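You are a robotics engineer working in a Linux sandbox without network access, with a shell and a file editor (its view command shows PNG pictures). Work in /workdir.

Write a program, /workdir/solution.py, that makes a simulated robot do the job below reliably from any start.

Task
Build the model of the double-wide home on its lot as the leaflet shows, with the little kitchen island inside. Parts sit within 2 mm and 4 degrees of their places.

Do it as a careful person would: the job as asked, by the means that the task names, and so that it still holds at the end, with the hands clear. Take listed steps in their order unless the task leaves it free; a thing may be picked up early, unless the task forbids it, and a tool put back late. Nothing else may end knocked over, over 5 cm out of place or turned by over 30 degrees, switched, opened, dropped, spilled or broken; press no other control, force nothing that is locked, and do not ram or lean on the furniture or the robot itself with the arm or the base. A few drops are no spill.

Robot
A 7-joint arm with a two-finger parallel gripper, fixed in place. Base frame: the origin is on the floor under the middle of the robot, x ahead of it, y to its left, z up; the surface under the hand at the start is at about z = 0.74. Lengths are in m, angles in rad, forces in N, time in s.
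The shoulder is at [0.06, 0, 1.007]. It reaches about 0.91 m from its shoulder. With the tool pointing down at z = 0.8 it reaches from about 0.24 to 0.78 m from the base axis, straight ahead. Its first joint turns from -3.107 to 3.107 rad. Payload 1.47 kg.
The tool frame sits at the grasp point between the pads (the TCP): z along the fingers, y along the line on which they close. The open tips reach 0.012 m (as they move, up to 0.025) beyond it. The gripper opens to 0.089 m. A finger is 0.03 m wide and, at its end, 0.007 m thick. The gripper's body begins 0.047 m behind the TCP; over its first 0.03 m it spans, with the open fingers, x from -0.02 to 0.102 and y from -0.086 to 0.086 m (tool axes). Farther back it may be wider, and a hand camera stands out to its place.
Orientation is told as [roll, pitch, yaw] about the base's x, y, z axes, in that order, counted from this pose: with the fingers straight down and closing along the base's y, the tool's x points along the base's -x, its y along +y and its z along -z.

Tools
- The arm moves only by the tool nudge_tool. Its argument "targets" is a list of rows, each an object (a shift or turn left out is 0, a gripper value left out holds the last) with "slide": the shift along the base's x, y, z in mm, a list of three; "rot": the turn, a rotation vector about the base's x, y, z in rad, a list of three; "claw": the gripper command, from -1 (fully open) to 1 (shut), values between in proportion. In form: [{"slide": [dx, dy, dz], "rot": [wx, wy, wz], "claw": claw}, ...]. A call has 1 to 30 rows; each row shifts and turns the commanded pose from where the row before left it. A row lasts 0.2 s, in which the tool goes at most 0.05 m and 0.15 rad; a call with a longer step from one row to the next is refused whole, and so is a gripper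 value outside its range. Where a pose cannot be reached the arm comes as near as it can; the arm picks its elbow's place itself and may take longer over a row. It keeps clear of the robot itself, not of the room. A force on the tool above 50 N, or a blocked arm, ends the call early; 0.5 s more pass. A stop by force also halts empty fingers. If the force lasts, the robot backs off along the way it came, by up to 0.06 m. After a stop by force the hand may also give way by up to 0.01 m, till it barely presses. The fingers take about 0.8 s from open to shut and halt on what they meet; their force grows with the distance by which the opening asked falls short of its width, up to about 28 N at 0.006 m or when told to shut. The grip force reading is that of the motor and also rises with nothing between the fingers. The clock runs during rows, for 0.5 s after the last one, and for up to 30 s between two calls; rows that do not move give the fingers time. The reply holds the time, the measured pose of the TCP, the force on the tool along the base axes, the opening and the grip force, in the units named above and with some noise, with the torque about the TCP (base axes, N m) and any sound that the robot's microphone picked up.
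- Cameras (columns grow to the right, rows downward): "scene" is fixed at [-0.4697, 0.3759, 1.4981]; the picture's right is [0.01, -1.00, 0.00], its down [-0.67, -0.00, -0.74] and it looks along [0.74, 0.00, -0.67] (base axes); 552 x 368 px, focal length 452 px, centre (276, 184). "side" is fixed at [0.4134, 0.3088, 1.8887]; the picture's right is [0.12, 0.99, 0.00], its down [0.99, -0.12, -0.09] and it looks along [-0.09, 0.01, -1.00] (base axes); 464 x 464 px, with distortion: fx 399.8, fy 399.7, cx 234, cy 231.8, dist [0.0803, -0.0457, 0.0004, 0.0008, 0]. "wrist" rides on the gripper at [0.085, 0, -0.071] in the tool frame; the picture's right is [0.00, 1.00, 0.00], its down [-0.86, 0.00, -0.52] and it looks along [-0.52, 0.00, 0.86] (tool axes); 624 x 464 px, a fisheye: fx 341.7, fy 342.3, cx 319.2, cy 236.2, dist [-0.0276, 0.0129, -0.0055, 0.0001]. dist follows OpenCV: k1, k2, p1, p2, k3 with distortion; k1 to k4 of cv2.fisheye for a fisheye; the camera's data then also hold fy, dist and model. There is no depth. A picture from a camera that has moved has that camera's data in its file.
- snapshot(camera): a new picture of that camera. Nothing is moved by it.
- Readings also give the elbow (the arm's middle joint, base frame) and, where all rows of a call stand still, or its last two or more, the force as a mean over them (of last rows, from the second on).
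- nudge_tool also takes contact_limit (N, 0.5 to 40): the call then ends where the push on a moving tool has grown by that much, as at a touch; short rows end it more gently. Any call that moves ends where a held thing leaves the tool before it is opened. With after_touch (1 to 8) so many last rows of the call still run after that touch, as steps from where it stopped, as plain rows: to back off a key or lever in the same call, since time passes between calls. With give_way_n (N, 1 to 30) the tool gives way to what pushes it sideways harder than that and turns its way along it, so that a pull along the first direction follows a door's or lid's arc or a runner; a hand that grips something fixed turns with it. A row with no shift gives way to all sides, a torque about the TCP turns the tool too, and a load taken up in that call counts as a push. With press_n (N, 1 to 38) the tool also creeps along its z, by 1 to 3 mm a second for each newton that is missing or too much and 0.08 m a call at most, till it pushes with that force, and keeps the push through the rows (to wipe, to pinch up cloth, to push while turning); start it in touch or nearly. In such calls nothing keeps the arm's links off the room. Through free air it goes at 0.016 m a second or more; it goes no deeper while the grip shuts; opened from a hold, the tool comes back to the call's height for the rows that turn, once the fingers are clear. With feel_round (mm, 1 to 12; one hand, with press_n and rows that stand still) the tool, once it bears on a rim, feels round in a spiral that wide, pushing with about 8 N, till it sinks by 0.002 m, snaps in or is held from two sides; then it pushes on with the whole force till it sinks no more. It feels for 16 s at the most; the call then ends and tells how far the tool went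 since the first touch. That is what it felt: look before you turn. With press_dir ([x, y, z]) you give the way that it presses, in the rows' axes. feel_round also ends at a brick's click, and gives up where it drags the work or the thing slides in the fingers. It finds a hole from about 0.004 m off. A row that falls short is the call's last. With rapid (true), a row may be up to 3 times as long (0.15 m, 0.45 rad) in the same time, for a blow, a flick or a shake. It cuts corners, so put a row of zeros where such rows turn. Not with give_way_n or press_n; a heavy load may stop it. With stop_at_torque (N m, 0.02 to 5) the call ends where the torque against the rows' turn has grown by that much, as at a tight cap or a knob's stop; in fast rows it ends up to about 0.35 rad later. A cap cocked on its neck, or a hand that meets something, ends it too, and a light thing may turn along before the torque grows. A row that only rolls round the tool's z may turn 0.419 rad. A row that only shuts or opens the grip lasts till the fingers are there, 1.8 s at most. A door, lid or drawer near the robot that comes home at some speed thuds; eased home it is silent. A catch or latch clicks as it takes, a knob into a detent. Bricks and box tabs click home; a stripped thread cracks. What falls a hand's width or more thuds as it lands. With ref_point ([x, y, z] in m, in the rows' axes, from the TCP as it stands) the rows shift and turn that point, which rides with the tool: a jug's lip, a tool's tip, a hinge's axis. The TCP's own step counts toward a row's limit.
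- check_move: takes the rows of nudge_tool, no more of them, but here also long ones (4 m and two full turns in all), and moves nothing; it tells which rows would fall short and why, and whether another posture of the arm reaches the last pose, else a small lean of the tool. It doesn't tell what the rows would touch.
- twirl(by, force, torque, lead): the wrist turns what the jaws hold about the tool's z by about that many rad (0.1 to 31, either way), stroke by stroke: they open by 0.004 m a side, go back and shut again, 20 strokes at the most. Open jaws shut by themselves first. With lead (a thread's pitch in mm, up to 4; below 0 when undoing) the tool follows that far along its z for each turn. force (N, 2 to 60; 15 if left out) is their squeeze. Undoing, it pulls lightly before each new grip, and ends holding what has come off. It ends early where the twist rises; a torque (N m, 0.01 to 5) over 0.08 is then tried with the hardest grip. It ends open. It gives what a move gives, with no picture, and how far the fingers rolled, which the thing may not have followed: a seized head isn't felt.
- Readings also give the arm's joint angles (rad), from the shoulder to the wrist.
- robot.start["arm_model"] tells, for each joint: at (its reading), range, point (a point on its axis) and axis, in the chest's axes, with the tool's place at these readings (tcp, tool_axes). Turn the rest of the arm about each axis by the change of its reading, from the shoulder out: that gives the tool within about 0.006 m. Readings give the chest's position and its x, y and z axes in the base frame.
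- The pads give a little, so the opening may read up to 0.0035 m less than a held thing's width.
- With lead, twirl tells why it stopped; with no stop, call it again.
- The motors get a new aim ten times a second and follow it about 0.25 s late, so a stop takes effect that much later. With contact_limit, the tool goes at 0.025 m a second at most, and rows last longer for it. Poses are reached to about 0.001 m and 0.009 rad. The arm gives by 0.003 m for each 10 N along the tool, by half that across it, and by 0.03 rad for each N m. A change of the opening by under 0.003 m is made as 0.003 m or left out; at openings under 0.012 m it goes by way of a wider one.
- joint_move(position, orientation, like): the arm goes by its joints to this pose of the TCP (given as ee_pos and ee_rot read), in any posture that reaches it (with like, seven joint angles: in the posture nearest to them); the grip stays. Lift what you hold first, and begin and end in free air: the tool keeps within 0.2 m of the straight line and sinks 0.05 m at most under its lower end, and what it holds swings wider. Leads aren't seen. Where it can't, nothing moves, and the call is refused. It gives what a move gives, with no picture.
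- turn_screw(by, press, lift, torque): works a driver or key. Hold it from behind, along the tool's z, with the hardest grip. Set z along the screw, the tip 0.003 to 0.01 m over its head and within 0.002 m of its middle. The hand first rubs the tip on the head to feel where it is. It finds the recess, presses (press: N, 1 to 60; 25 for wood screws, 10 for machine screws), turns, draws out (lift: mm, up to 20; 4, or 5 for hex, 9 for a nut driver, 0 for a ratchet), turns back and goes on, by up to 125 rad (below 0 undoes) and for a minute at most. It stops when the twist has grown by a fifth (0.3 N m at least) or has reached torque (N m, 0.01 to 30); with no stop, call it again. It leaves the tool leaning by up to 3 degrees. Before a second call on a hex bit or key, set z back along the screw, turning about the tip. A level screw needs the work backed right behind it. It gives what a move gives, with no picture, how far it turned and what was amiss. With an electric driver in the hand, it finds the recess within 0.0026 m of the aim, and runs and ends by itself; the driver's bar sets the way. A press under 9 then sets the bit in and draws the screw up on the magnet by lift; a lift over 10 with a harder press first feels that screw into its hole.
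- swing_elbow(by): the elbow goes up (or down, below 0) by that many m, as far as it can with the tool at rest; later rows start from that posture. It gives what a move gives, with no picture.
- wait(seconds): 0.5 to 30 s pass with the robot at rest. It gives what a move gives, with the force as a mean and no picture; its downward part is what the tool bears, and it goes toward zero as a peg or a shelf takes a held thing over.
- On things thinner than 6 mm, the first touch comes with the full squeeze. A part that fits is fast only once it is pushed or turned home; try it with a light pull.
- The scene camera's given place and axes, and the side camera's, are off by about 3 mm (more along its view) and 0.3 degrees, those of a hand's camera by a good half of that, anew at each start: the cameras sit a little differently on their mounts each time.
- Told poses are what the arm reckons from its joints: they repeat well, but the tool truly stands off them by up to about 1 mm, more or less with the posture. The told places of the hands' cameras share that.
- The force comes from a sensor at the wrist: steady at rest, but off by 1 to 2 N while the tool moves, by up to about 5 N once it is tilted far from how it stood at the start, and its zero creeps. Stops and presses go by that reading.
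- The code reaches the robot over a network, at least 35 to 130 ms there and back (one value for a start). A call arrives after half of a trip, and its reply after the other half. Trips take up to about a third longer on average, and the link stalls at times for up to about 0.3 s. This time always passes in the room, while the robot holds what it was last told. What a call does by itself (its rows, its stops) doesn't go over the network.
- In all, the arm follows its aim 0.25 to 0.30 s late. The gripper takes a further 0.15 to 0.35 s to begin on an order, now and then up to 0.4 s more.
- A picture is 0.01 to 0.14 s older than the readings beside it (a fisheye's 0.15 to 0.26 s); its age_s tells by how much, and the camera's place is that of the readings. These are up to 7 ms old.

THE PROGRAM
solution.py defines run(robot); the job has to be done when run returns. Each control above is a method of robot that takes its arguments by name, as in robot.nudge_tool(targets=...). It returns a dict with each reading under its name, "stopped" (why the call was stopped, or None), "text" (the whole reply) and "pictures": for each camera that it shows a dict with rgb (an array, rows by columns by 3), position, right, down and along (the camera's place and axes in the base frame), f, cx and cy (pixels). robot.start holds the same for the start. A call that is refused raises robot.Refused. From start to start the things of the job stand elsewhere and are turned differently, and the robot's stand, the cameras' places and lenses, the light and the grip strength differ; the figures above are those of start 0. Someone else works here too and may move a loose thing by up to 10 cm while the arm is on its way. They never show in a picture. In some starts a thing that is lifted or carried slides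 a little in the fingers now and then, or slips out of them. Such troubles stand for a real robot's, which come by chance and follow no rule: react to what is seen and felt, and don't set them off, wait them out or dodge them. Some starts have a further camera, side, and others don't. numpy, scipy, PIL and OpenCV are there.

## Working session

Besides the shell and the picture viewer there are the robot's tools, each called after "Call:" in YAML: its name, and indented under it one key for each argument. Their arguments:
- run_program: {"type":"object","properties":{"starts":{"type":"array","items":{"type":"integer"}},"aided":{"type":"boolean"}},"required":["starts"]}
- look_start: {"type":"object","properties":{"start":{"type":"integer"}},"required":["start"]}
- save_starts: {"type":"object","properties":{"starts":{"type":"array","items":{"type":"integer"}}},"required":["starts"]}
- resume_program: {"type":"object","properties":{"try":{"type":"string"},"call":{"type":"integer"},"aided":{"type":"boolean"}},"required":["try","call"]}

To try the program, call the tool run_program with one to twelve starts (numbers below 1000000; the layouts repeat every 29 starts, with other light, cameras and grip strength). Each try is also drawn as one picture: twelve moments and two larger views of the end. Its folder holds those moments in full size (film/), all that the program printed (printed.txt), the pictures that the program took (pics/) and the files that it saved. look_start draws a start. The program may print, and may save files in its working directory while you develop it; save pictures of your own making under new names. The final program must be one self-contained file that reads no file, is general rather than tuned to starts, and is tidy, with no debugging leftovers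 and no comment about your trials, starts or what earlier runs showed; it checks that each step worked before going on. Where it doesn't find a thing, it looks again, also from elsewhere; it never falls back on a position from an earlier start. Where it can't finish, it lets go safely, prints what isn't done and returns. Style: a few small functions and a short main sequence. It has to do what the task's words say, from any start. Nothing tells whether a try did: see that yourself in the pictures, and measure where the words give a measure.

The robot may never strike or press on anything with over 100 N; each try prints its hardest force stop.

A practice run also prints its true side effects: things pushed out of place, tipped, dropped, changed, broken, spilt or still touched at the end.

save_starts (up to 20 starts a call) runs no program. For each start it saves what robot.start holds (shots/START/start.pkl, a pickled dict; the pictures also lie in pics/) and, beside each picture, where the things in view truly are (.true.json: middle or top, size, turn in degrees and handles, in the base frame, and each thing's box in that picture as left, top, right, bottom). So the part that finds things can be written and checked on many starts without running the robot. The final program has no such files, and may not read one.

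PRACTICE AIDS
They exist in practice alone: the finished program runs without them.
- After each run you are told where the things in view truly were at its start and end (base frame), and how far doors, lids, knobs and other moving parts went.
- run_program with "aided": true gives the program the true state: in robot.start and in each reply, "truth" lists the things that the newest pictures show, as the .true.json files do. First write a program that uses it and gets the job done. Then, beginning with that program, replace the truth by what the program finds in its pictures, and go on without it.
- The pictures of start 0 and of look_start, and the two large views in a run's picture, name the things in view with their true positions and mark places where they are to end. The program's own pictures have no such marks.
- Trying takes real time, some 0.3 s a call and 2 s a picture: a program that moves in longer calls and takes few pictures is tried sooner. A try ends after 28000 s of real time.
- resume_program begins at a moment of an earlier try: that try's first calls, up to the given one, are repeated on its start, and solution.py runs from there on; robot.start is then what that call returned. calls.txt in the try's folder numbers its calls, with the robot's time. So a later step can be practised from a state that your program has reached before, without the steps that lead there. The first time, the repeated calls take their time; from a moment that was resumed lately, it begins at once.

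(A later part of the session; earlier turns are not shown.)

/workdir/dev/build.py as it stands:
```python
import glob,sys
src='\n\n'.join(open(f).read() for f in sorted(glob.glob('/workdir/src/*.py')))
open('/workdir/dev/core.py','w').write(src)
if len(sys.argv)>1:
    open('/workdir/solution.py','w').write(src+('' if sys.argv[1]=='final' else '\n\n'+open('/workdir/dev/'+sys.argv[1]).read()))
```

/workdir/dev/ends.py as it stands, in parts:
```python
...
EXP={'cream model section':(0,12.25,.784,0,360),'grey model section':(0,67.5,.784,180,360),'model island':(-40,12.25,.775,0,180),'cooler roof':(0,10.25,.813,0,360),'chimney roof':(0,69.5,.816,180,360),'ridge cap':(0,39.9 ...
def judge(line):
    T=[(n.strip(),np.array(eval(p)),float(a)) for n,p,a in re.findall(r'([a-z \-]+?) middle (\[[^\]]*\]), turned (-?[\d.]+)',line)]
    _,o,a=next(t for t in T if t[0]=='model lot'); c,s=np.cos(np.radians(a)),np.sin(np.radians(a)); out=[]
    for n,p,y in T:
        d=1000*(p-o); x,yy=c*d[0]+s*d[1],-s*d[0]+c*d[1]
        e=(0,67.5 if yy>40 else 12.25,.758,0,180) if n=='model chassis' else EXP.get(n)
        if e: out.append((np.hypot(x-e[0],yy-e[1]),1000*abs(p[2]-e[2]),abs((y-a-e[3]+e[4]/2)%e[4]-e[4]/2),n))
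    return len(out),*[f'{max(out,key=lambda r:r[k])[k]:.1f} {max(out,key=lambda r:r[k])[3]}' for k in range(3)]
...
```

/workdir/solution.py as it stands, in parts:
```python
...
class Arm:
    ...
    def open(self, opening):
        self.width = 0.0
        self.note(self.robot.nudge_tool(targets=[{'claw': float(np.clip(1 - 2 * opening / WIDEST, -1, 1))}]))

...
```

```bash
cd /workdir/dev; python3 build.py final; md5sum ../solution.py; tail -14 ../solution.py; cat /tmp/u3.txt; grep -v "fit:\|look " ../runs/047_start3126/trace.txt | cut -c1-190 | head -60; diff final_v7.txt ../solution.py
```

```text
22fa0e70294573f5aee3dd86fd752ca3  ../solution.py


def run(robot):
    site = Site(robot)
    try:
        survey(site)
        build(site)
    except Failed as why:
        print(f'Stopped: {why}')
    with contextlib.suppress(Failed):
        free_hand(site)
        site.climb(80)
    if site.to_do():
        print('Not built in:', ', '.join(part.name for part in site.to_do()))
0 11s 11s max 6.9 []
1 11s 13s max 3.1 []
2 8s 7s max 2.6 []
3 11s 11s max 7.0 []
4 14s 15s max 8.0 []
5 9s 10s max 8.8 []
6 9s 10s max 6.0 [('back chassis', np.float64(2.19), np.float64(3.16))]
7 10s 11s max 4.7 []
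8 16s 18s max 8.0 []
9 9s 10s max 3.1 [('back chassis', np.float64(2.32), np.float64(3.14)), ('grey section', np.float64(1.7), np.float64(1.91))]
10 10s 11s max 4.3 []
11 11s 12s max 5.9 []
12 11s 12s max 6.4 []
13 8s 10s max 4.9 [('canopy', np.float64(1.72), np.float64(1.3))]
14 8s 9s max 2.9 []
15 9s 10s max 2.5 []
16 8s 9s max 2.9 []
/workdir/dev/u3.py:21: RuntimeWarning: invalid value encountered in scalar subtract
  print(k,f'{ta:.0f}s {tb:.0f}s max',b.max().round(1),[(s.parts[i].name,a[i].round(2),b[i].round(2)) for i in range(13) if not abs(a[i]-b[i])<0.15],flush=True)
17 9s 9s max inf [('stairway', np.float64(inf), np.float64(inf))]
18 11s 13s max inf [('island', np.float64(inf), np.float64(inf)), ('porch', np.float64(3.83), np.float64(4.02))]
19 9s 12s max 4.7 []
20 9s 10s max 2.9 []
21 10s 11s max inf [('stairway', np.float64(inf), np.float64(inf))]
22 10s 11s max inf [('island', np.float64(inf), np.float64(inf))]
23 11s 14s max 7.8 []
24 12s 13s max 6.3 []
25 8s 9s max 2.8 []
26 12s 14s max 7.4 []
27 14s 17s max inf [('stairway', np.float64(inf), np.float64(inf)), ('canopy', np.float64(5.86), np.float64(6.3))]
28 13s 14s max inf [('porch', np.float64(inf), np.float64(inf))]
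[32 t579 c4] CALIB [ 0.71 -0.26 -0.7 ] [-1.1   1.02 -0.31]
[32 t579 c4] STOCK
[46 t591 c23]    SIGHT ridge cap 0.51 truth-est [-0.9  0.1  0.6] yaw 0.3 tilt 73/75
[70 t626 c43]    SIGHT ridge cap 0.55 truth-est [-0.9  0.2  0.1] yaw 0.3 tilt 73/75
[70 t626 c43] STOCKED ['ridge cap'] missing []
[70 t626 c43] PLAN ridge cap inf 
[70 t626 c47] PLAN ridge cap inf 
[70 t626 c62] PLAN ridge cap 11.8 w24.4 at [12.  25.4 12.2] lean 30/60 skew [7. 4. 0.] head 30 to [-1. -0.  0.] [ 264. -435.  840.]
[71 t658 c62]    nudge [0 0 0] 0.23 -> [ 360.8 -515.   879.6] F [0.3 0.8 0.3] op 34.4 
[85 t677 c63]    nudge [0 0 0] 1.0 -> [ 343.4 -497.5  772.7] F [0.7 0.7 1.3] op 25.6 
[86 t678 c63] PICKED miss [0.3 0.  0.6] op 1.2000000000000028
[97 t697 c63]    nudge [  0.   0. -23.] 0 -> [ 237.2 -443.6  830.6] F [0.  0.5 0.3] op 25.6 stopped in row 14: the force on the tool changed by as much as was asked; the commanded pose now l
[98 t699 c63]    nudge [0 0 0] 0.2 -> [ 237.2 -443.6  830.6] F [-0.1  0.5 -0.1] op 35.2 
[99 t701 c64] PLAN ridge cap 6.9 w18.0 at [-35.6   0.   43.5] lean 60/30 skew [ 0. -0.  0.] head 180 to [-0. -0.  1.] [ 382. -106.  806.]
[99 t701 c68] PLAN ridge cap 4.7 w18.0 at [14.4  0.  33.1] lean 60/30 skew [ 0. -0.  0.] head 180 to [ 0. -0.  1.] [ 315. -408.  740.]
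[101 t710 c69]    nudge [0 0 0] 0.37 -> [ 218.1 -460.5 1018.1] F [-0.1  0.3 -0.4] op 28.0 
[119 t736 c70]    nudge [0 0 0] 1.0 -> [ 238.6 -411.2  825.4] F [-0.5  0.6 -0.1] op 18.4 
[120 t737 c70] PICKED miss [0.1 0.  0.5] op 0.3999999999999986
[133 t759 c71]    nudge [  0.   0. -23.] 0 -> [ 306.3 -397.5  773.4] F [0.3 0.6 0.8] op 18.4 stopped in row 15: the force on the tool changed by as much as was asked; the commanded pose now 
[134 t760 c71]    nudge [0 0 0] 0.36 -> [ 305.6 -396.7  773.3] F [0.  1.  0.5] op 28.0 
[135 t762 c71] PLAN ridge cap 1.8 w18.0 at [-22.    0.   41.1] lean 0/0 skew [0. 0. 0.] head 180 to [0. 0. 1.] [ 382. -106.  806.]
[137 t764 c71]    nudge [0 0 0] 0.37 -> [ 316.3 -407.2  883. ] F [0.3 1.  0.2] op 28.0 
[150 t779 c72]    nudge [0 0 0] 1.0 -> [ 331.6 -424.5  781.2] F [0.  0.4 0.2] op 18.0 
[151 t780 c72] PICKED miss [ 0.   0.  -0.4] op 0.0
[176 t811 c75]    nudge [  0.1   -0.03 -24.  ] 0 -> [379.4 -84.1 847.8] F [-0.1  0.5  0.2] op 18.0 stopped in row 20: the force on the tool changed by as much as was asked; the commanded pos
[177 t813 c75]    PRESS 5.5 {} from 0.7 to 0.6 [ 0.4 -0.4]
[178 t815 c75]    PRESS 9 {} from 0.6 to 0.5 [0.7 0.2]
[179 t817 c75]    nudge [0 0 0] 0.37 -> [380.5 -84.2 847.8] F [0.  0.5 0. ] op 28.0 
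[185 t823 c75]    nudge [0 0 0] -1.0 -> [379.2 -84.3 876.6] F [0.1 0.3 0.3] op 88.8 
[186 t824 c75] END
1049a1050,1054
> def cruise(things):
>     """The height at which the hand and its load clear all parts among the things."""
>     return max([CRUISE] + [apply(part.pose, part.shape.corners)[:, 2].max() - TABLE + 20 for part in things if isinstance(part, Part)])
> 
> 
1133a1139,1144
> def in_reach(tool, width, part, things):
>     """Whether the arm gets to this very pose of the hand at a part, and to the one that the hand backs off to."""
>     hand, height = hand_balls(width + SPARE), cruise([part, *things])
>     return all(approach(tool @ flat(z=-back), hand, things, height) is not None for back in (0, RETREAT))
> 
> 
1148c1159
<         key = place.tobytes(), tool[:3, :3].round(2).tobytes()
---
>         key = place.tobytes(), tool[:3, :3].round(2).tobytes(), (tool[:3, 3] // 30).tobytes()
1161c1172,1173
<                 for place, tool in ((part.pose, reaches[k]), (flat(z=lift) @ goal, tools[k])):
---
>                 ends = (part.pose, reaches[k]), (flat(z=lift) @ goal, tools[k])
>                 for place, tool in ends:
1163c1175
<                 if cost < best.cost:
---
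>                 if cost < best.cost and all(in_reach(place @ tool, widths[k], part.at(place), things) for place, tool in ends):
1231c1243
<         if cost < best.cost:
---
>         if cost < best.cost and in_reach(tool, 0, part, things):
1288,1290c1300
<         """The height at which the hand and its load clear all parts."""
<         lying = [part for part in self.parts if part.pose is not None and not (self.arm.width and part is self.held)]
<         return max([CRUISE] + [apply(part.pose, part.shape.corners)[:, 2].max() - TABLE + 20 for part in lying])
---
>         return cruise([thing for thing in self.things() if not (self.arm.width and thing is self.held)])
1751,1752c1761,1762
<     elif site.held is part:
<         part.shunned.append(site.grip)
---
>     elif site.held:
>         site.held.shunned.append(site.grip)
```

```bash
cd /workdir; cp solution.py dev/final_v8.txt; python3 -m pyflakes solution.py 2>&1 | head; python3 -c "import ast;ast.parse(open('solution.py').read())"; grep -n "open(\|pickle\|truth" solution.py | grep -v "arm.open\|def open"; pgrep -fa "u3.py"; ls runs | grep -c "start32"
```

```text
python3.13: No module named pyflakes
0
```

Call:
run_program:
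  starts: [3200,3207,3212,3223,3242]

```text
start 3200: the program ran to its end; ended at 1047 s after 714 calls; force stops 0; side effects: none; picture: runs/048_start3200/film.png
truly, at the start (base frame, m): model lot middle [0.403, -0.009, 0.755], turned -86.0 degrees; model chassis middle [0.415, 0.2, 0.746], turned 1.0 degrees; model chassis middle [0.382, 0.271, 0.746], turned 1.0 degrees; cream model section middle [0.387, 0.354, 0.76], turned -1.0 degrees; grey model section middle [0.393, 0.449, 0.76], turned -5.0 degrees; model island middle [0.562, 0.371, 0.746], turned 166.0 degrees; cooler roof middle [0.378, -0.214, 0.755], turned 0.0 degrees; chimney roof middle [0.405, -0.333, 0.758], turned 5.0 degrees; ridge cap middle [0.455, -0.408, 0.752], turned 5.0 degrees; model porch middle [0.558, 0.47, 0.748], turned -149.0 degrees; model stairway middle [0.616, 0.372, 0.746], turned 109.0 degrees; porch canopy middle [0.611, -0.199, 0.768], turned 7.0 degrees; model tree middle [0.618, -0.254, 0.778], turned 12.0 degrees; yard sign middle [0.602, -0.345, 0.758], turned 105.0 degrees; model leaflet middle [0.589, 0.042, 0.89], turned -90.0 degrees; wide window middle [0.706, 0.05, 1.085], slid to -0.0 (shut 0.0, open 0.3)
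truly, at the end (base frame, m): model lot middle [0.403, -0.011, 0.755], turned -86.0 degrees; model chassis middle [0.471, -0.006, 0.758], turned 94.0 degrees; model chassis middle [0.415, -0.01, 0.758], turned 94.0 degrees; cream model section middle [0.416, -0.01, 0.784], turned -86.0 degrees; grey model section middle [0.471, -0.006, 0.784], turned 94.0 degrees; model island middle [0.413, 0.03, 0.775], turned -86.0 degrees; cooler roof middle [0.414, -0.011, 0.813], turned -86.0 degrees; chimney roof middle [0.473, -0.006, 0.816], turned 94.0 degrees; ridge cap middle [0.444, -0.008, 0.819], turned 94.0 degrees; model porch middle [0.369, -0.044, 0.76], turned 94.0 degrees; model stairway middle [0.337, -0.046, 0.758], turned -86.0 degrees; porch canopy middle [0.369, -0.044, 0.78], turned -86.0 degrees; model tree middle [0.331, 0.089, 0.79], turned 131.0 degrees; yard sign middle [0.315, 0.028, 0.77], turned -86.0 degrees; model leaflet middle [0.589, 0.042, 0.89], turned -90.0 degrees; wide window middle [0.706, 0.05, 1.085], slid to -0.0 (shut 0.0, open 0.3)
truly, parts that move: wide window slides from 0 (shut) to 300 (open) mm: -0 at the start, -0 to -0 on the way, -0 at the end
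back chassis: the hand met something on its way

start 3207: the program ran to its end; ended at 1047 s after 733 calls; force stops 0; side effects: none; picture: runs/048_start3207/film.png
truly, at the start (base frame, m): model lot middle [0.433, 0.033, 0.755], turned -88.0 degrees; model chassis middle [0.474, 0.233, 0.746], turned -4.0 degrees; model chassis middle [0.466, 0.316, 0.746], turned 3.0 degrees; cream model section middle [0.434, 0.415, 0.76], turned -8.0 degrees; grey model section middle [0.5, 0.582, 0.76], turned 97.0 degrees; model island middle [0.651, 0.507, 0.746], turned -19.0 degrees; cooler roof middle [0.462, -0.178, 0.755], turned -2.0 degrees; chimney roof middle [0.468, -0.258, 0.758], turned 0.0 degrees; ridge cap middle [0.495, -0.369, 0.752], turned 32.0 degrees; model porch middle [0.414, 0.584, 0.748], turned -88.0 degrees; model stairway middle [0.599, 0.338, 0.746], turned 63.0 degrees; porch canopy middle [0.638, -0.389, 0.768], turned 50.0 degrees; model tree middle [0.664, -0.302, 0.778], turned -16.0 degrees; yard sign middle [0.671, -0.204, 0.758], turned 72.0 degrees; model leaflet middle [0.638, 0.092, 0.89], turned -90.0 degrees; wide window middle [0.756, 0.1, 1.085], slid to -0.0 (shut 0.0, open 0.3)
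truly, at the end (base frame, m): model lot middle [0.433, 0.031, 0.755], turned -89.0 degrees; model chassis middle [0.501, 0.033, 0.758], turned 91.0 degrees; model chassis middle [0.446, 0.032, 0.758], turned 91.0 degrees; cream model section middle [0.446, 0.032, 0.784], turned -89.0 degrees; grey model section middle [0.501, 0.033, 0.784], turned 91.0 degrees; model island middle [0.445, 0.072, 0.775], turned 91.0 degrees; cooler roof middle [0.444, 0.032, 0.813], turned -89.0 degrees; chimney roof middle [0.504, 0.033, 0.816], turned 91.0 degrees; ridge cap middle [0.474, 0.032, 0.819], turned -89.0 degrees; model porch middle [0.398, 0.001, 0.76], turned 92.0 degrees; model stairway middle [0.365, 0.0, 0.758], turned -89.0 degrees; porch canopy middle [0.398, 0.002, 0.78], turned 92.0 degrees; model tree middle [0.366, 0.135, 0.79], turned -42.0 degrees; yard sign middle [0.348, 0.074, 0.77], turned 91.0 degrees; model leaflet middle [0.638, 0.092, 0.89], turned -90.0 degrees; wide window middle [0.756, 0.1, 1.085], slid to -0.0 (shut 0.0, open 0.3)
truly, parts that move: wide window slides from 0 (shut) to 300 (open) mm: -0 at the start, -0 to -0 on the way, -0 at the end
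ridge cap: it slipped out of the fingers

start 3212: the program ran to its end; ended at 1129 s after 1078 calls; force stops 0; side effects: none; picture: runs/048_start3212/film.png
truly, at the start (base frame, m): model lot middle [0.324, 0.317, 0.755], turned -41.0 degrees; model chassis middle [0.166, 0.451, 0.746], turned 40.0 degrees; model chassis middle [0.087, 0.501, 0.746], turned 47.0 degrees; cream model section middle [0.061, 0.572, 0.76], turned 45.0 degrees; grey model section middle [0.028, 0.666, 0.76], turned -134.0 degrees; model island middle [0.263, 0.689, 0.746], turned 132.0 degrees; cooler roof middle [0.481, 0.157, 0.755], turned 44.0 degrees; chimney roof middle [0.547, 0.086, 0.758], turned 43.0 degrees; ridge cap middle [0.582, 0.016, 0.752], turned -139.0 degrees; model porch middle [0.22, 0.662, 0.748], turned -46.0 degrees; model stairway middle [0.169, 0.703, 0.746], turned -81.0 degrees; porch canopy middle [0.624, 0.243, 0.768], turned -132.0 degrees; model tree middle [0.742, 0.184, 0.778], turned 128.0 degrees; yard sign middle [0.695, 0.226, 0.758], turned -88.0 degrees; model leaflet middle [0.422, 0.481, 0.89], turned -45.0 degrees; wide window middle [0.499, 0.57, 1.085], slid to -0.0 (shut 0.0, open 0.3)
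truly, at the end (base frame, m): model lot middle [0.325, 0.318, 0.755], turned -41.0 degrees; model chassis middle [0.37, 0.368, 0.758], turned -41.0 degrees; model chassis middle [0.334, 0.327, 0.758], turned -41.0 degrees; cream model section middle [0.333, 0.327, 0.784], turned -41.0 degrees; grey model section middle [0.37, 0.368, 0.784], turned 139.0 degrees; model island middle [0.303, 0.353, 0.775], turned 138.0 degrees; cooler roof middle [0.332, 0.325, 0.813], turned -41.0 degrees; chimney roof middle [0.371, 0.37, 0.816], turned 138.0 degrees; ridge cap middle [0.352, 0.348, 0.819], turned 138.0 degrees; model porch middle [0.324, 0.271, 0.76], turned 139.0 degrees; model stairway middle [0.302, 0.247, 0.758], turned -42.0 degrees; porch canopy middle [0.324, 0.271, 0.78], turned -41.0 degrees; model tree middle [0.203, 0.339, 0.79], turned -20.0 degrees; yard sign middle [0.235, 0.284, 0.77], turned 139.0 degrees; model leaflet middle [0.422, 0.481, 0.89], turned -45.0 degrees; wide window middle [0.499, 0.57, 1.085], slid to -0.0 (shut 0.0, open 0.3)
truly, parts that move: wide window slides from 0 (shut) to 300 (open) mm: -0 at the start, -0 to -0 on the way, -0 at the end

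start 3223: the program ran to its end; ended at 1067 s after 737 calls; force stops 0; side effects: none; picture: runs/048_start3223/film.png
truly, at the start (base frame, m): model lot middle [0.449, 0.047, 0.755], turned -84.0 degrees; model chassis middle [0.434, 0.259, 0.746], turned 1.0 degrees; model chassis middle [0.45, 0.364, 0.746], turned -8.0 degrees; cream model section middle [0.362, 0.521, 0.76], turned -95.0 degrees; grey model section middle [0.472, 0.565, 0.76], turned 96.0 degrees; model island middle [0.661, 0.538, 0.746], turned 142.0 degrees; cooler roof middle [0.459, -0.16, 0.755], turned 2.0 degrees; chimney roof middle [0.43, -0.247, 0.758], turned 4.0 degrees; ridge cap middle [0.422, -0.351, 0.752], turned 10.0 degrees; model porch middle [0.613, 0.41, 0.748], turned -122.0 degrees; model stairway middle [0.561, 0.486, 0.746], turned -3.0 degrees; porch canopy middle [0.646, -0.174, 0.768], turned -92.0 degrees; model tree middle [0.585, -0.288, 0.778], turned -77.0 degrees; yard sign middle [0.608, -0.228, 0.758], turned -1.0 degrees; model leaflet middle [0.639, 0.098, 0.89], turned -90.0 degrees; wide window middle [0.756, 0.1, 1.085], slid to -0.0 (shut 0.0, open 0.3)
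truly, at the end (base frame, m): model lot middle [0.45, 0.047, 0.755], turned -84.0 degrees; model chassis middle [0.517, 0.054, 0.758], turned 96.0 degrees; model chassis middle [0.462, 0.048, 0.758], turned -84.0 degrees; cream model section middle [0.462, 0.049, 0.784], turned -84.0 degrees; grey model section middle [0.517, 0.054, 0.784], turned 96.0 degrees; model island middle [0.459, 0.088, 0.775], turned 96.0 degrees; cooler roof middle [0.461, 0.048, 0.813], turned -84.0 degrees; chimney roof middle [0.52, 0.054, 0.816], turned 96.0 degrees; ridge cap middle [0.491, 0.05, 0.819], turned -84.0 degrees; model porch middle [0.417, 0.014, 0.76], turned -85.0 degrees; model stairway middle [0.384, 0.011, 0.758], turned -85.0 degrees; porch canopy middle [0.417, 0.013, 0.78], turned -85.0 degrees; model tree middle [0.375, 0.145, 0.79], turned 123.0 degrees; yard sign middle [0.361, 0.084, 0.77], turned 96.0 degrees; model leaflet middle [0.639, 0.098, 0.89], turned -90.0 degrees; wide window middle [0.756, 0.1, 1.085], slid to -0.0 (shut 0.0, open 0.3)
truly, parts that move: wide window slides from 0 (shut) to 300 (open) mm: -0 at the start, -0 to -0 on the way, -0 at the end
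island: it slipped out of the fingers
canopy: the canopy is not where it was

start 3242: the program ran to its end; ended at 917 s after 651 calls; force stops 0; side effects: none; picture: runs/048_start3242/film.png
truly, at the start (base frame, m): model lot middle [0.341, -0.108, 0.755], turned -87.0 degrees; model chassis middle [0.359, 0.094, 0.746], turned -3.0 degrees; model chassis middle [0.35, 0.19, 0.746], turned 0.0 degrees; cream model section middle [0.358, 0.257, 0.76], turned 0.0 degrees; grey model section middle [0.298, 0.388, 0.76], turned -146.0 degrees; model island middle [0.525, 0.297, 0.746], turned -33.0 degrees; cooler roof middle [0.329, -0.313, 0.755], turned -2.0 degrees; chimney roof middle [0.36, -0.401, 0.758], turned -1.0 degrees; ridge cap middle [0.35, -0.513, 0.752], turned -24.0 degrees; model porch middle [0.527, 0.376, 0.748], turned 176.0 degrees; model stairway middle [0.54, 0.191, 0.746], turned 91.0 degrees; porch canopy middle [0.525, -0.47, 0.768], turned 82.0 degrees; model tree middle [0.532, -0.35, 0.778], turned -146.0 degrees; yard sign middle [0.477, -0.533, 0.758], turned -77.0 degrees; model leaflet middle [0.528, -0.077, 0.89], turned -92.0 degrees; wide window middle [0.656, -0.05, 1.085], slid to -0.0 (shut 0.0, open 0.3)
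truly, at the end (base frame, m): model lot middle [0.341, -0.108, 0.755], turned -87.0 degrees; model chassis middle [0.409, -0.105, 0.758], turned 93.0 degrees; model chassis middle [0.354, -0.107, 0.758], turned -87.0 degrees; cream model section middle [0.354, -0.108, 0.784], turned -87.0 degrees; grey model section middle [0.409, -0.105, 0.784], turned 93.0 degrees; model island middle [0.353, -0.067, 0.775], turned 93.0 degrees; cooler roof middle [0.352, -0.107, 0.813], turned -87.0 degrees; chimney roof middle [0.412, -0.105, 0.816], turned 93.0 degrees; ridge cap middle [0.383, -0.106, 0.819], turned -87.0 degrees; model porch middle [0.307, -0.14, 0.76], turned 93.0 degrees; model stairway middle [0.274, -0.142, 0.758], turned -87.0 degrees; porch canopy middle [0.308, -0.14, 0.78], turned 93.0 degrees; model tree middle [0.271, -0.007, 0.79], turned -20.0 degrees; yard sign middle [0.254, -0.068, 0.77], turned -87.0 degrees; model leaflet middle [0.528, -0.077, 0.89], turned -92.0 degrees; wide window middle [0.656, -0.05, 1.085], slid to -0.0 (shut 0.0, open 0.3)
truly, parts that move: wide window slides from 0 (shut) to 300 (open) mm: -0 at the start, -0 to -0 on the way, -0 at the end
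```

Call:
run_program:
  starts: [3203,3211,3217,3224,3228]

```text
start 3203: the program ran to its end; ended at 994 s after 841 calls; force stops 0; side effects: none; picture: runs/049_start3203/film.png
truly, at the start (base frame, m): model lot middle [0.397, 0.003, 0.755], turned -97.0 degrees; model chassis middle [0.4, 0.202, 0.746], turned 0.0 degrees; model chassis middle [0.382, 0.274, 0.746], turned -6.0 degrees; cream model section middle [0.387, 0.376, 0.76], turned -10.0 degrees; grey model section middle [0.422, 0.533, 0.76], turned -4.0 degrees; model island middle [0.346, 0.454, 0.746], turned 37.0 degrees; cooler roof middle [0.418, -0.208, 0.755], turned -1.0 degrees; chimney roof middle [0.422, -0.301, 0.758], turned -8.0 degrees; ridge cap middle [0.419, -0.385, 0.752], turned -4.0 degrees; model porch middle [0.565, 0.314, 0.748], turned -90.0 degrees; model stairway middle [0.547, 0.397, 0.746], turned 73.0 degrees; porch canopy middle [0.598, -0.232, 0.768], turned -84.0 degrees; model tree middle [0.582, -0.302, 0.778], turned -72.0 degrees; yard sign middle [0.57, -0.41, 0.758], turned -180.0 degrees; model leaflet middle [0.584, 0.059, 0.89], turned -90.0 degrees; wide window middle [0.706, 0.05, 1.085], slid to -0.0 (shut 0.0, open 0.3)
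truly, at the end (base frame, m): model lot middle [0.398, 0.003, 0.755], turned -97.0 degrees; model chassis middle [0.465, -0.005, 0.758], turned 83.0 degrees; model chassis middle [0.41, 0.001, 0.758], turned -96.0 degrees; cream model section middle [0.411, 0.002, 0.784], turned -97.0 degrees; grey model section middle [0.465, -0.005, 0.784], turned 83.0 degrees; model island middle [0.416, 0.042, 0.775], turned -96.0 degrees; cooler roof middle [0.409, 0.002, 0.813], turned -97.0 degrees; chimney roof middle [0.468, -0.005, 0.816], turned 83.0 degrees; ridge cap middle [0.439, -0.002, 0.819], turned -97.0 degrees; model porch middle [0.359, -0.023, 0.76], turned 83.0 degrees; model stairway middle [0.327, -0.019, 0.758], turned -96.0 degrees; porch canopy middle [0.36, -0.024, 0.78], turned 83.0 degrees; model tree middle [0.345, 0.114, 0.79], turned -109.0 degrees; yard sign middle [0.319, 0.058, 0.77], turned -97.0 degrees; model leaflet middle [0.584, 0.059, 0.89], turned -90.0 degrees; wide window middle [0.706, 0.05, 1.085], slid to -0.0 (shut 0.0, open 0.3)
truly, parts that move: wide window slides from 0 (shut) to 300 (open) mm: -0 at the start, -0 to -0 on the way, -0 at the end
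cooler roof: the cooler roof is not where it was

start 3211: the program ran to its end; ended at 1342 s after 907 calls; force stops 0; side effects: none; picture: runs/049_start3211/film.png
truly, at the start (base frame, m): model lot middle [0.38, 0.247, 0.755], turned -53.0 degrees; model chassis middle [0.22, 0.369, 0.746], turned 45.0 degrees; model chassis middle [0.213, 0.45, 0.746], turned 46.0 degrees; cream model section middle [0.129, 0.492, 0.76], turned 40.0 degrees; grey model section middle [0.082, 0.573, 0.76], turned 44.0 degrees; model island middle [-0.033, 0.55, 0.746], turned -91.0 degrees; cooler roof middle [0.534, 0.072, 0.755], turned 45.0 degrees; chimney roof middle [0.619, 0.034, 0.758], turned 49.0 degrees; ridge cap middle [0.655, -0.029, 0.752], turned 47.0 degrees; model porch middle [0.188, 0.677, 0.748], turned -49.0 degrees; model stairway middle [0.313, 0.568, 0.746], turned 86.0 degrees; porch canopy middle [0.725, 0.179, 0.768], turned 77.0 degrees; model tree middle [0.685, -0.064, 0.778], turned 132.0 degrees; yard sign middle [0.79, 0.084, 0.758], turned 163.0 degrees; model leaflet middle [0.504, 0.4, 0.89], turned -45.0 degrees; wide window middle [0.57, 0.499, 1.085], slid to -0.0 (shut 0.0, open 0.3)
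truly, at the end (base frame, m): model lot middle [0.381, 0.247, 0.755], turned -53.0 degrees; model chassis middle [0.435, 0.288, 0.758], turned 127.0 degrees; model chassis middle [0.391, 0.254, 0.758], turned -53.0 degrees; cream model section middle [0.392, 0.255, 0.784], turned -53.0 degrees; grey model section middle [0.435, 0.289, 0.784], turned 127.0 degrees; model island middle [0.368, 0.286, 0.775], turned 128.0 degrees; cooler roof middle [0.39, 0.254, 0.813], turned -53.0 degrees; chimney roof middle [0.437, 0.29, 0.816], turned 127.0 degrees; ridge cap middle [0.414, 0.272, 0.819], turned 127.0 degrees; model porch middle [0.371, 0.201, 0.76], turned -52.0 degrees; model stairway middle [0.345, 0.181, 0.758], turned -53.0 degrees; porch canopy middle [0.371, 0.201, 0.78], turned 128.0 degrees; model tree middle [0.266, 0.291, 0.79], turned -92.0 degrees; yard sign middle [0.287, 0.231, 0.77], turned -53.0 degrees; model leaflet middle [0.504, 0.4, 0.89], turned -45.0 degrees; wide window middle [0.57, 0.499, 1.085], slid to -0.0 (shut 0.0, open 0.3)
truly, parts that move: wide window slides from 0 (shut) to 300 (open) mm: -0 at the start, -0 to -0 on the way, -0 at the end
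back chassis: the back chassis is not where it was

start 3217: the program ran to its end; ended at 1097 s after 841 calls; force stops 0; side effects: none; picture: runs/049_start3217/film.png
truly, at the start (base frame, m): model lot middle [0.386, 0.339, 0.755], turned -44.0 degrees; model chassis middle [0.23, 0.462, 0.746], turned 44.0 degrees; model chassis middle [0.161, 0.506, 0.746], turned 36.0 degrees; cream model section middle [0.119, 0.587, 0.76], turned 43.0 degrees; grey model section middle [0.047, 0.654, 0.76], turned 60.0 degrees; model island middle [0.193, 0.75, 0.746], turned -133.0 degrees; cooler roof middle [0.54, 0.169, 0.755], turned 48.0 degrees; chimney roof middle [0.606, 0.103, 0.758], turned 45.0 degrees; ridge cap middle [0.718, 0.027, 0.752], turned 35.0 degrees; model porch middle [0.254, 0.675, 0.748], turned -6.0 degrees; model stairway middle [0.148, 0.777, 0.746], turned 125.0 degrees; porch canopy middle [0.684, 0.302, 0.768], turned 55.0 degrees; model tree middle [0.718, 0.241, 0.778], turned -180.0 degrees; yard sign middle [0.792, 0.173, 0.758], turned -168.0 degrees; red double breaker middle [0.672, -0.156, 0.777], turned -45.0 degrees; green breaker middle [0.584, -0.226, 0.777], turned -45.0 degrees
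truly, at the end (base frame, m): model lot middle [0.387, 0.337, 0.755], turned -44.0 degrees; model chassis middle [0.434, 0.386, 0.758], turned -44.0 degrees; model chassis middle [0.396, 0.346, 0.758], turned -44.0 degrees; cream model section middle [0.395, 0.346, 0.784], turned -44.0 degrees; grey model section middle [0.434, 0.386, 0.784], turned 136.0 degrees; model island middle [0.367, 0.375, 0.775], turned -44.0 degrees; cooler roof middle [0.394, 0.345, 0.813], turned -44.0 degrees; chimney roof middle [0.435, 0.388, 0.816], turned 136.0 degrees; ridge cap middle [0.416, 0.366, 0.819], turned 136.0 degrees; model porch middle [0.383, 0.291, 0.76], turned -44.0 degrees; model stairway middle [0.36, 0.267, 0.758], turned -44.0 degrees; porch canopy middle [0.384, 0.291, 0.78], turned 136.0 degrees; model tree middle [0.266, 0.363, 0.79], turned 118.0 degrees; yard sign middle [0.296, 0.307, 0.77], turned -44.0 degrees; model leaflet middle [0.493, 0.481, 0.89], turned -45.0 degrees; wide window middle [0.57, 0.57, 1.085], slid to -0.0 (shut 0.0, open 0.3)
truly, parts that move: wide window slides from 0 (shut) to 300 (open) mm: -0 at the start, -0 to -0 on the way, -0 at the end

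start 3224: the program ran to its end; ended at 1133 s after 1093 calls; force stops 0; side effects: none; picture: runs/049_start3224/film.png
truly, at the start (base frame, m): model lot middle [0.347, 0.287, 0.755], turned -48.0 degrees; model chassis middle [0.223, 0.437, 0.746], turned 44.0 degrees; model chassis middle [0.149, 0.47, 0.746], turned 44.0 degrees; cream model section middle [0.103, 0.538, 0.76], turned 41.0 degrees; grey model section middle [0.016, 0.606, 0.76], turned -125.0 degrees; model island middle [0.307, 0.636, 0.746], turned 69.0 degrees; cooler roof middle [0.489, 0.121, 0.755], turned 44.0 degrees; chimney roof middle [0.546, 0.064, 0.758], turned 45.0 degrees; ridge cap middle [0.632, 0.025, 0.752], turned 44.0 degrees; model porch middle [0.22, 0.638, 0.748], turned -39.0 degrees; model stairway middle [0.137, 0.735, 0.746], turned -4.0 degrees; porch canopy middle [0.608, 0.226, 0.768], turned 76.0 degrees; model tree middle [0.702, 0.187, 0.778], turned -48.0 degrees; yard sign middle [0.736, 0.12, 0.758], turned -103.0 degrees; model leaflet middle [0.457, 0.446, 0.89], turned -45.0 degrees; wide window middle [0.535, 0.535, 1.085], slid to -0.0 (shut 0.0, open 0.3)
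truly, at the end (base frame, m): model lot middle [0.348, 0.286, 0.755], turned -49.0 degrees; model chassis middle [0.399, 0.331, 0.758], turned 131.0 degrees; model chassis middle [0.357, 0.295, 0.758], turned -49.0 degrees; cream model section middle [0.357, 0.295, 0.784], turned -49.0 degrees; grey model section middle [0.398, 0.331, 0.784], turned 131.0 degrees; model island middle [0.331, 0.325, 0.775], turned -49.0 degrees; cooler roof middle [0.356, 0.294, 0.813], turned -49.0 degrees; chimney roof middle [0.4, 0.333, 0.816], turned 131.0 degrees; ridge cap middle [0.378, 0.314, 0.819], turned -49.0 degrees; model porch middle [0.34, 0.24, 0.76], turned -49.0 degrees; model stairway middle [0.316, 0.218, 0.758], turned -48.0 degrees; porch canopy middle [0.341, 0.241, 0.78], turned -49.0 degrees; model tree middle [0.229, 0.322, 0.79], turned 147.0 degrees; yard sign middle [0.254, 0.264, 0.77], turned 132.0 degrees; model leaflet middle [0.457, 0.446, 0.89], turned -45.0 degrees; wide window middle [0.535, 0.535, 1.085], slid to -0.0 (shut 0.0, open 0.3)
truly, parts that move: wide window slides from 0 (shut) to 300 (open) mm: -0 at the start, -0 to -0 on the way, -0 at the end
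front chassis: the cream section is not where it was

start 3228: the program ran to its end; ended at 1000 s after 677 calls; force stops 0; side effects: none; picture: runs/049_start3228/film.png
truly, at the start (base frame, m): model lot middle [0.405, 0.047, 0.755], turned -90.0 degrees; model chassis middle [0.383, 0.232, 0.746], turned 2.0 degrees; model chassis middle [0.413, 0.343, 0.746], turned 1.0 degrees; cream model section middle [0.335, 0.483, 0.76], turned -57.0 degrees; grey model section middle [0.482, 0.557, 0.76], turned 75.0 degrees; model island middle [0.457, 0.286, 0.746], turned 21.0 degrees; cooler roof middle [0.402, -0.154, 0.755], turned -7.0 degrees; chimney roof middle [0.42, -0.255, 0.758], turned -8.0 degrees; ridge cap middle [0.395, -0.353, 0.752], turned 5.0 degrees; model porch middle [0.585, 0.514, 0.748], turned -31.0 degrees; model stairway middle [0.467, 0.404, 0.746], turned 164.0 degrees; porch canopy middle [0.615, -0.316, 0.768], turned 95.0 degrees; model tree middle [0.595, -0.21, 0.778], turned -92.0 degrees; yard sign middle [0.542, -0.363, 0.758], turned 170.0 degrees; model leaflet middle [0.583, 0.06, 0.89], turned -89.0 degrees; wide window middle [0.706, 0.1, 1.085], slid to -0.0 (shut 0.0, open 0.3)
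truly, at the end (base frame, m): model lot middle [0.406, 0.047, 0.755], turned -90.0 degrees; model chassis middle [0.473, 0.048, 0.758], turned -90.0 degrees; model chassis middle [0.418, 0.048, 0.758], turned 90.0 degrees; cream model section middle [0.418, 0.048, 0.784], turned -90.0 degrees; grey model section middle [0.473, 0.048, 0.784], turned 90.0 degrees; model island middle [0.418, 0.088, 0.775], turned -90.0 degrees; cooler roof middle [0.416, 0.048, 0.813], turned -90.0 degrees; chimney roof middle [0.476, 0.048, 0.816], turned 90.0 degrees; ridge cap middle [0.446, 0.049, 0.819], turned 90.0 degrees; model porch middle [0.369, 0.018, 0.76], turned -90.0 degrees; model stairway middle [0.337, 0.018, 0.758], turned -90.0 degrees; porch canopy middle [0.37, 0.018, 0.78], turned -90.0 degrees; model tree middle [0.341, 0.153, 0.79], turned 50.0 degrees; yard sign middle [0.32, 0.092, 0.77], turned 90.0 degrees; model leaflet middle [0.583, 0.06, 0.89], turned -89.0 degrees; wide window middle [0.706, 0.1, 1.085], slid to -0.0 (shut 0.0, open 0.3)
truly, parts that move: wide window slides from 0 (shut) to 300 (open) mm: -0 at the start, -0 to -0 on the way, -0 at the end
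chimney roof: it slipped out of the fingers
```

```bash
cd /workdir/dev; cat > /tmp/ends.txt <<'EOF'
3200 403 -11 755 -86|471 -6 758 94|415 -10 758 94|416 -10 784 -86|471 -6 784 94|413 30 775 -86|414 -11 813 -86|473 -6 816 94|444 -8 819 94|369 -44 760 94|337 -46 758 -86|369 -44 780 -86|331 89 790 131|315 28 770 -86
3207 433 31 755 -89|501 33 758 91|446 32 758 91|446 32 784 -89|501 33 784 91|445 72 775 91|444 32 813 -89|504 33 816 91|474 32 819 -89|398 1 760 92|365 0 758 -89|398 2 780 92|366 135 790 -42|348 74 770 91
3212 325 318 755 -41|370 368 758 -41|334 327 758 -41|333 327 784 -41|370 368 784 139|303 353 775 138|332 325 813 -41|371 370 816 138|352 348 819 138|324 271 760 139|302 247 758 -42|324 271 780 -41|203 339 790 -20|235 284 770 139
3223 450 47 755 -84|517 54 758 96|462 48 758 -84|462 49 784 -84|517 54 784 96|459 88 775 96|461 48 813 -84|520 54 816 96|491 50 819 -84|417 14 760 -85|384 11 758 -85|417 13 780 -85|375 145 790 123|361 84 770 96
3242 341 -108 755 -87|409 -105 758 93|354 -107 758 -87|354 -108 784 -87|409 -105 784 93|353 -67 775 93|352 -107 813 -87|412 -105 816 93|383 -106 819 -87|307 -140 760 93|274 -142 758 -87|308 -140 780 93|271 -7 790 -20|254 -68 770 -87
3203 398 3 755 -97|465 -5 758 83|410 1 758 -96|411 2 784 -97|465 -5 784 83|416 42 775 -96|409 2 813 -97|468 -5 816 83|439 -2 819 -97|359 -23 760 83|327 -19 758 -96|360 -24 780 83|345 114 790 -109|319 58 770 -97
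3211 381 247 755 -53|435 288 758 127|391 254 758 -53|392 255 784 -53|435 289 784 127|368 286 775 128|390 254 813 -53|437 290 816 127|414 272 819 127|371 201 760 -52|345 181 758 -53|371 201 780 128|266 291 790 -92|287 231 770 -53
3217 387 337 755 -44|434 386 758 -44|396 346 758 -44|395 346 784 -44|434 386 784 136|367 375 775 -44|394 345 813 -44|435 388 816 136|416 366 819 136|383 291 760 -44|360 267 758 -44|384 291 780 136|266 363 790 118|296 307 770 -44
3224 348 286 755 -49|399 331 758 131|357 295 758 -49|357 295 784 -49|398 331 784 131|331 325 775 -49|356 294 813 -49|400 333 816 131|378 314 819 -49|340 240 760 -49|316 218 758 -48|341 241 780 -49|229 322 790 147|254 264 770 132
3228 406 47 755 -90|473 48 758 -90|418 48 758 90|418 48 784 -90|473 48 784 90|418 88 775 -90|416 48 813 -90|476 48 816 90|446 49 819 90|369 18 760 -90|337 18 758 -90|370 18 780 -90|341 153 790 50|320 92 770 90
EOF
python3 - <<'EOF'
import sys,io
sys.stdin=io.StringIO('')
from ends import judge
N='model lot,model chassis,model chassis,cream model section,grey model section,model island,cooler roof,chimney roof,ridge cap,model porch,model stairway,porch canopy,model tree,yard sign'.split(',')
for l in open('/tmp/ends.txt'):
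    s,r=l.split(' ',1); v=[list(map(float,x.split())) for x in r.split('|')]
    print(s,judge('; '.join(f'{n} middle {[a/1000 for a in x[:3]]}, turned {x[3]} degrees' for n,x in zip(N,v))))
EOF
cd ..; md5sum solution.py dev/final_v8.txt runs/049_start3228/solution.py; grep -n "#" solution.py | cut -c1-170; grep -niE "start[0-9 ]|trial|debug|earlier|run [0-9]" solution.py | cut -c1-140; sed -n 1,22p solution.py; cat runs/04[89]_*/printed.txt
```

```text
3200 (13, '1.4 model tree', '0.0 model chassis', '0.0 model tree')
3207 (13, '2.0 porch canopy', '0.0 model chassis', '1.0 model porch')
3212 (13, '1.4 model tree', '0.0 model chassis', '1.0 model island')
3223 (13, '1.8 ridge cap', '0.0 model chassis', '1.0 model porch')
3242 (13, '2.2 ridge cap', '0.0 model chassis', '0.0 model tree')
3203 (13, '2.6 porch canopy', '0.0 model chassis', '1.0 model chassis')
3211 (13, '1.8 yard sign', '0.0 model chassis', '1.0 model island')
3217 (13, '1.4 porch canopy', '0.0 model chassis', '0.0 model tree')
3224 (13, '1.9 porch canopy', '0.0 model chassis', '1.0 model stairway')
3228 (13, '2.0 ridge cap', '0.0 model chassis', '0.0 model tree')
22fa0e70294573f5aee3dd86fd752ca3  solution.py
22fa0e70294573f5aee3dd86fd752ca3  dev/final_v8.txt
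22fa0e70294573f5aee3dd86fd752ca3  runs/049_start3228/solution.py
31:# ---------------------------------------------------------------- geometry
243:# ---------------------------------------------------------------- the kit
244:# A part's frame has its origin in the middle of its underside and x along its length.
245:# A tint is the logarithm of red / green, blue / green and brightness, against the lot's concrete, and how loosely that holds.
415:# ---------------------------------------------------------------- seeing
597:# ---------------------------------------------------------------- finding things
807:# ---------------------------------------------------------------- the arm
863:    in_line = abs(q[:, 1]) < 0.03  # The first and third joints then turn about the same axis.
1037:# ---------------------------------------------------------------- choosing a grip
1248:# ---------------------------------------------------------------- moving about and looking
1525:# ---------------------------------------------------------------- handling a part
1729:# ---------------------------------------------------------------- the job
128:        start = P[hidden] @ self.planes[:, :3].T + self.planes[:, 3] + shrink
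130:        cross = -start / rate
541:            trials = swarm + RANDOM.uniform(0, 1, (size, 1)) * (swarm[leaders] - swarm) + RANDOM.uniform(0, 0.6, (size, 1)) * (a - b)
542:            better = score(trials, soft)
543:            swarm[better > scores], scores = trials[better > scores], np.maximum(better, scores)
721:    """Scores and poses near this way of resting that the views speak for: the best of many random ones, improved by trial."""
733:            trials = sketch.landed(poses @ twists(steps * spread * (1 + blur)), relief)
734:            better = sketch.rate(trials, views, blur)
735:            poses[better > scores], scores = trials[better > scores], np.maximum(better, scores)
937:    """The lowest chain of postures from start to goal whose straight links keep clear, or None.
1417:            support, trial = fit(built, [picture], (shift, shift, 1, 0.004, 0.004, shift / 200), site.things(), level @ about)
1418:            best, move = (support, trial) if support > best + 0.03 else (best, move)
1529:    start = frame(np.multiply(way, (arm.aim - tool)[:3, 3] @ way)) @ tool
1530:    if norm((start - arm.aim)[:3, 3]) > 1.5:
"""Builds the model of the double-wide home on its lot, in the order of the leaflet.

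Every part is known by its shape and is found and measured by its edges in the wrist camera's
pictures. Lengths are in mm, and poses are 4x4 matrices in the base frame unless said otherwise.
"""
import collections
import contextlib
import copy
import heapq
import itertools

import cv2
import numpy as np
from numpy.linalg import inv, norm
from scipy.optimize import least_squares
from scipy.spatial import ConvexHull
from scipy.spatial.transform import Rotation

TABLE = 740.0
RANDOM = np.random.default_rng(0)


back chassis: the hand met something on its way
ridge cap: it slipped out of the fingers
island: it slipped out of the fingers
canopy: the canopy is not where it was
cooler roof: the cooler roof is not where it was
back chassis: the back chassis is not where it was
front chassis: the cream section is not where it was
chimney roof: it slipped out of the fingers
```

View /workdir/runs/049_start3228/film.png

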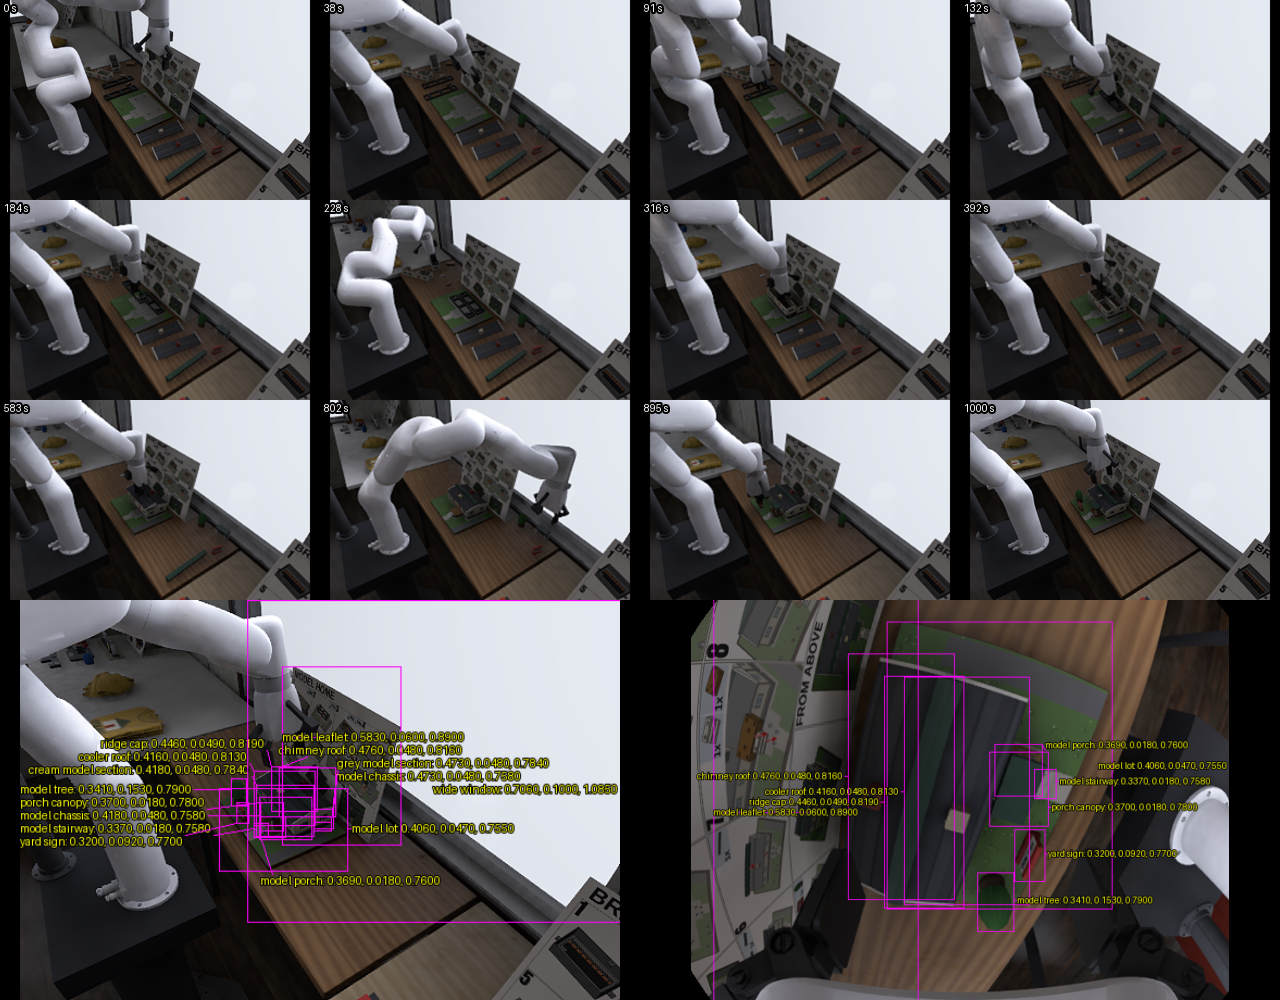

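```bash
cd /workdir/dev; python3 - <<'EOF'
import sys,io,numpy as np
sys.stdin=io.StringIO('')
from ends import EXP
np.set_printoptions(precision=1,suppress=True,linewidth=170)
N='model lot,model chassis,model chassis,cream model section,grey model section,model island,cooler roof,chimney roof,ridge cap,model porch,model stairway,porch canopy,model tree,yard sign'.split(',')
E=np.array([(0,0),(0,67.5),(0,12.25)]+[EXP[n][:2] for n in N[3:]],float)
def R(a): c,s=np.cos(np.radians(a)),np.sin(np.radians(a)); return np.array([[c,-s],[s,c]])
raw,fitd=[],[]
for l in open('/tmp/ends.txt'):
    s,r=l.split(' ',1); v=np.array([list(map(float,x.split())) for x in r.split('|')])
    raw.append((v[:,:2]-v[0,:2])@R(v[0,3])-E)
    # lot pose chosen only within its own rounding interval
    g=np.linspace(-.5,.5,11)
    res=min(((v[1:,:2]-v[0,:2]-[dx,dy])@R(v[0,3]+da)-E[1:] for dx in g for dy in g for da in g),key=lambda e:(e**2).sum())
    fitd.append(res); d=np.linalg.norm(res,axis=1); print(s,'worst %.1f'%d.max(),N[1+d.argmax()])
raw=np.array(raw)
for i,n in enumerate(N[1:]): print(f'{n:22s} mean',raw[:,i+1].mean(0),'sd',raw[:,i+1].std(0),' after refining lot: sd',np.array(fitd)[:,i].std(0))
rng=np.random.default_rng(0); w=[]
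for _ in range(5000):
    a=rng.uniform(-100,-40); P=E@R(a).T+rng.uniform(0,1,2); Q=P.round(); w.append(np.linalg.norm((Q-Q[0])@R(round(a))-E,axis=1).max())
print('a perfect model, rounded the same way: median/95%/max worst error',np.percentile(w,[50,95,100]))
EOF
grep -h "" ../runs/047_start3126/trace.txt | grep "check_seat\|fit:is_there" | tail -5 | cut -c1-200
```

```text
3200 worst 1.1 model tree
3207 worst 1.5 yard sign
3212 worst 0.8 model stairway
3223 worst 1.3 ridge cap
3242 worst 1.7 ridge cap
3203 worst 1.6 porch canopy
3211 worst 1.2 model island
3217 worst 1.1 ridge cap
3224 worst 1.3 porch canopy
3228 worst 1.4 ridge cap
model chassis          mean [-0.1  0.2] sd [0.6 0.4]  after refining lot: sd [0.2 0.3]
model chassis          mean [-0.1  0.2] sd [0.6 0.4]  after refining lot: sd [0.4 0.4]
cream model section    mean [-0.4  0.4] sd [0.5 0.5]  after refining lot: sd [0.4 0.5]
grey model section     mean [-0.3  0.2] sd [0.7 0.5]  after refining lot: sd [0.3 0.3]
model island           mean [-0.3  0.7] sd [0.6 0.6]  after refining lot: sd [0.5 0.5]
cooler roof            mean [-0.2  0.6] sd [0.6 0.5]  after refining lot: sd [0.4 0.4]
chimney roof           mean [-0.4  0.8] sd [0.7 0.5]  after refining lot: sd [0.3 0.4]
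ridge cap              mean [-0.1  1.1] sd [0.9 0.5]  after refining lot: sd [0.7 0.4]
model porch            mean [-0.2  0.6] sd [0.6 0.4]  after refining lot: sd [0.4 0.3]
model stairway         mean [-0.1  0.5] sd [0.7 0.4]  after refining lot: sd [0.4 0.4]
porch canopy           mean [-0.   1.1] sd [0.8 0.7]  after refining lot: sd [0.6 0.5]
model tree             mean [1.  0.5] sd [0.7 0.6]  after refining lot: sd [0.4 0.4]
yard sign              mean [0.4 0.8] sd [0.6 0.5]  after refining lot: sd [0.5 0.3]
a perfect model, rounded the same way: median/95%/max worst error [1.  1.5 2.2]
[141 t768 c72]    fit:is_there ridge cap+0 0.94 sh0.20 [-2.2 -1.6  0. ] [ 0. -0.  4.] truth-est [-2.   1.2  0.1] yaw -0.0 tilt 0/0
[145 t773 c72]    fit:is_there ridge cap+0 0.88 sh0.23 [ 0.8 -0.1  0. ] [ 0. -0.  0.] truth-est [-1.6  0.6  0.1] yaw -0.0 tilt 0/0
[148 t777 c72]    fit:is_there ridge cap+0 0.90 sh0.23 [0.2 0.4 0. ] [ 0. -0. -0.] truth-est [-1.1  0.7  0.1] yaw -0.0 tilt 0/0
[183 t820 c75] look 26 check_seat 
[183 t820 c75]    fit:check_seat ridge cap+0 0.79 sh0.22 [-0.2  1.4  1.2] [-2. -2.  1.] truth-est [-0.8  0.3 -0.1] yaw 0.3 tilt 0/0
```

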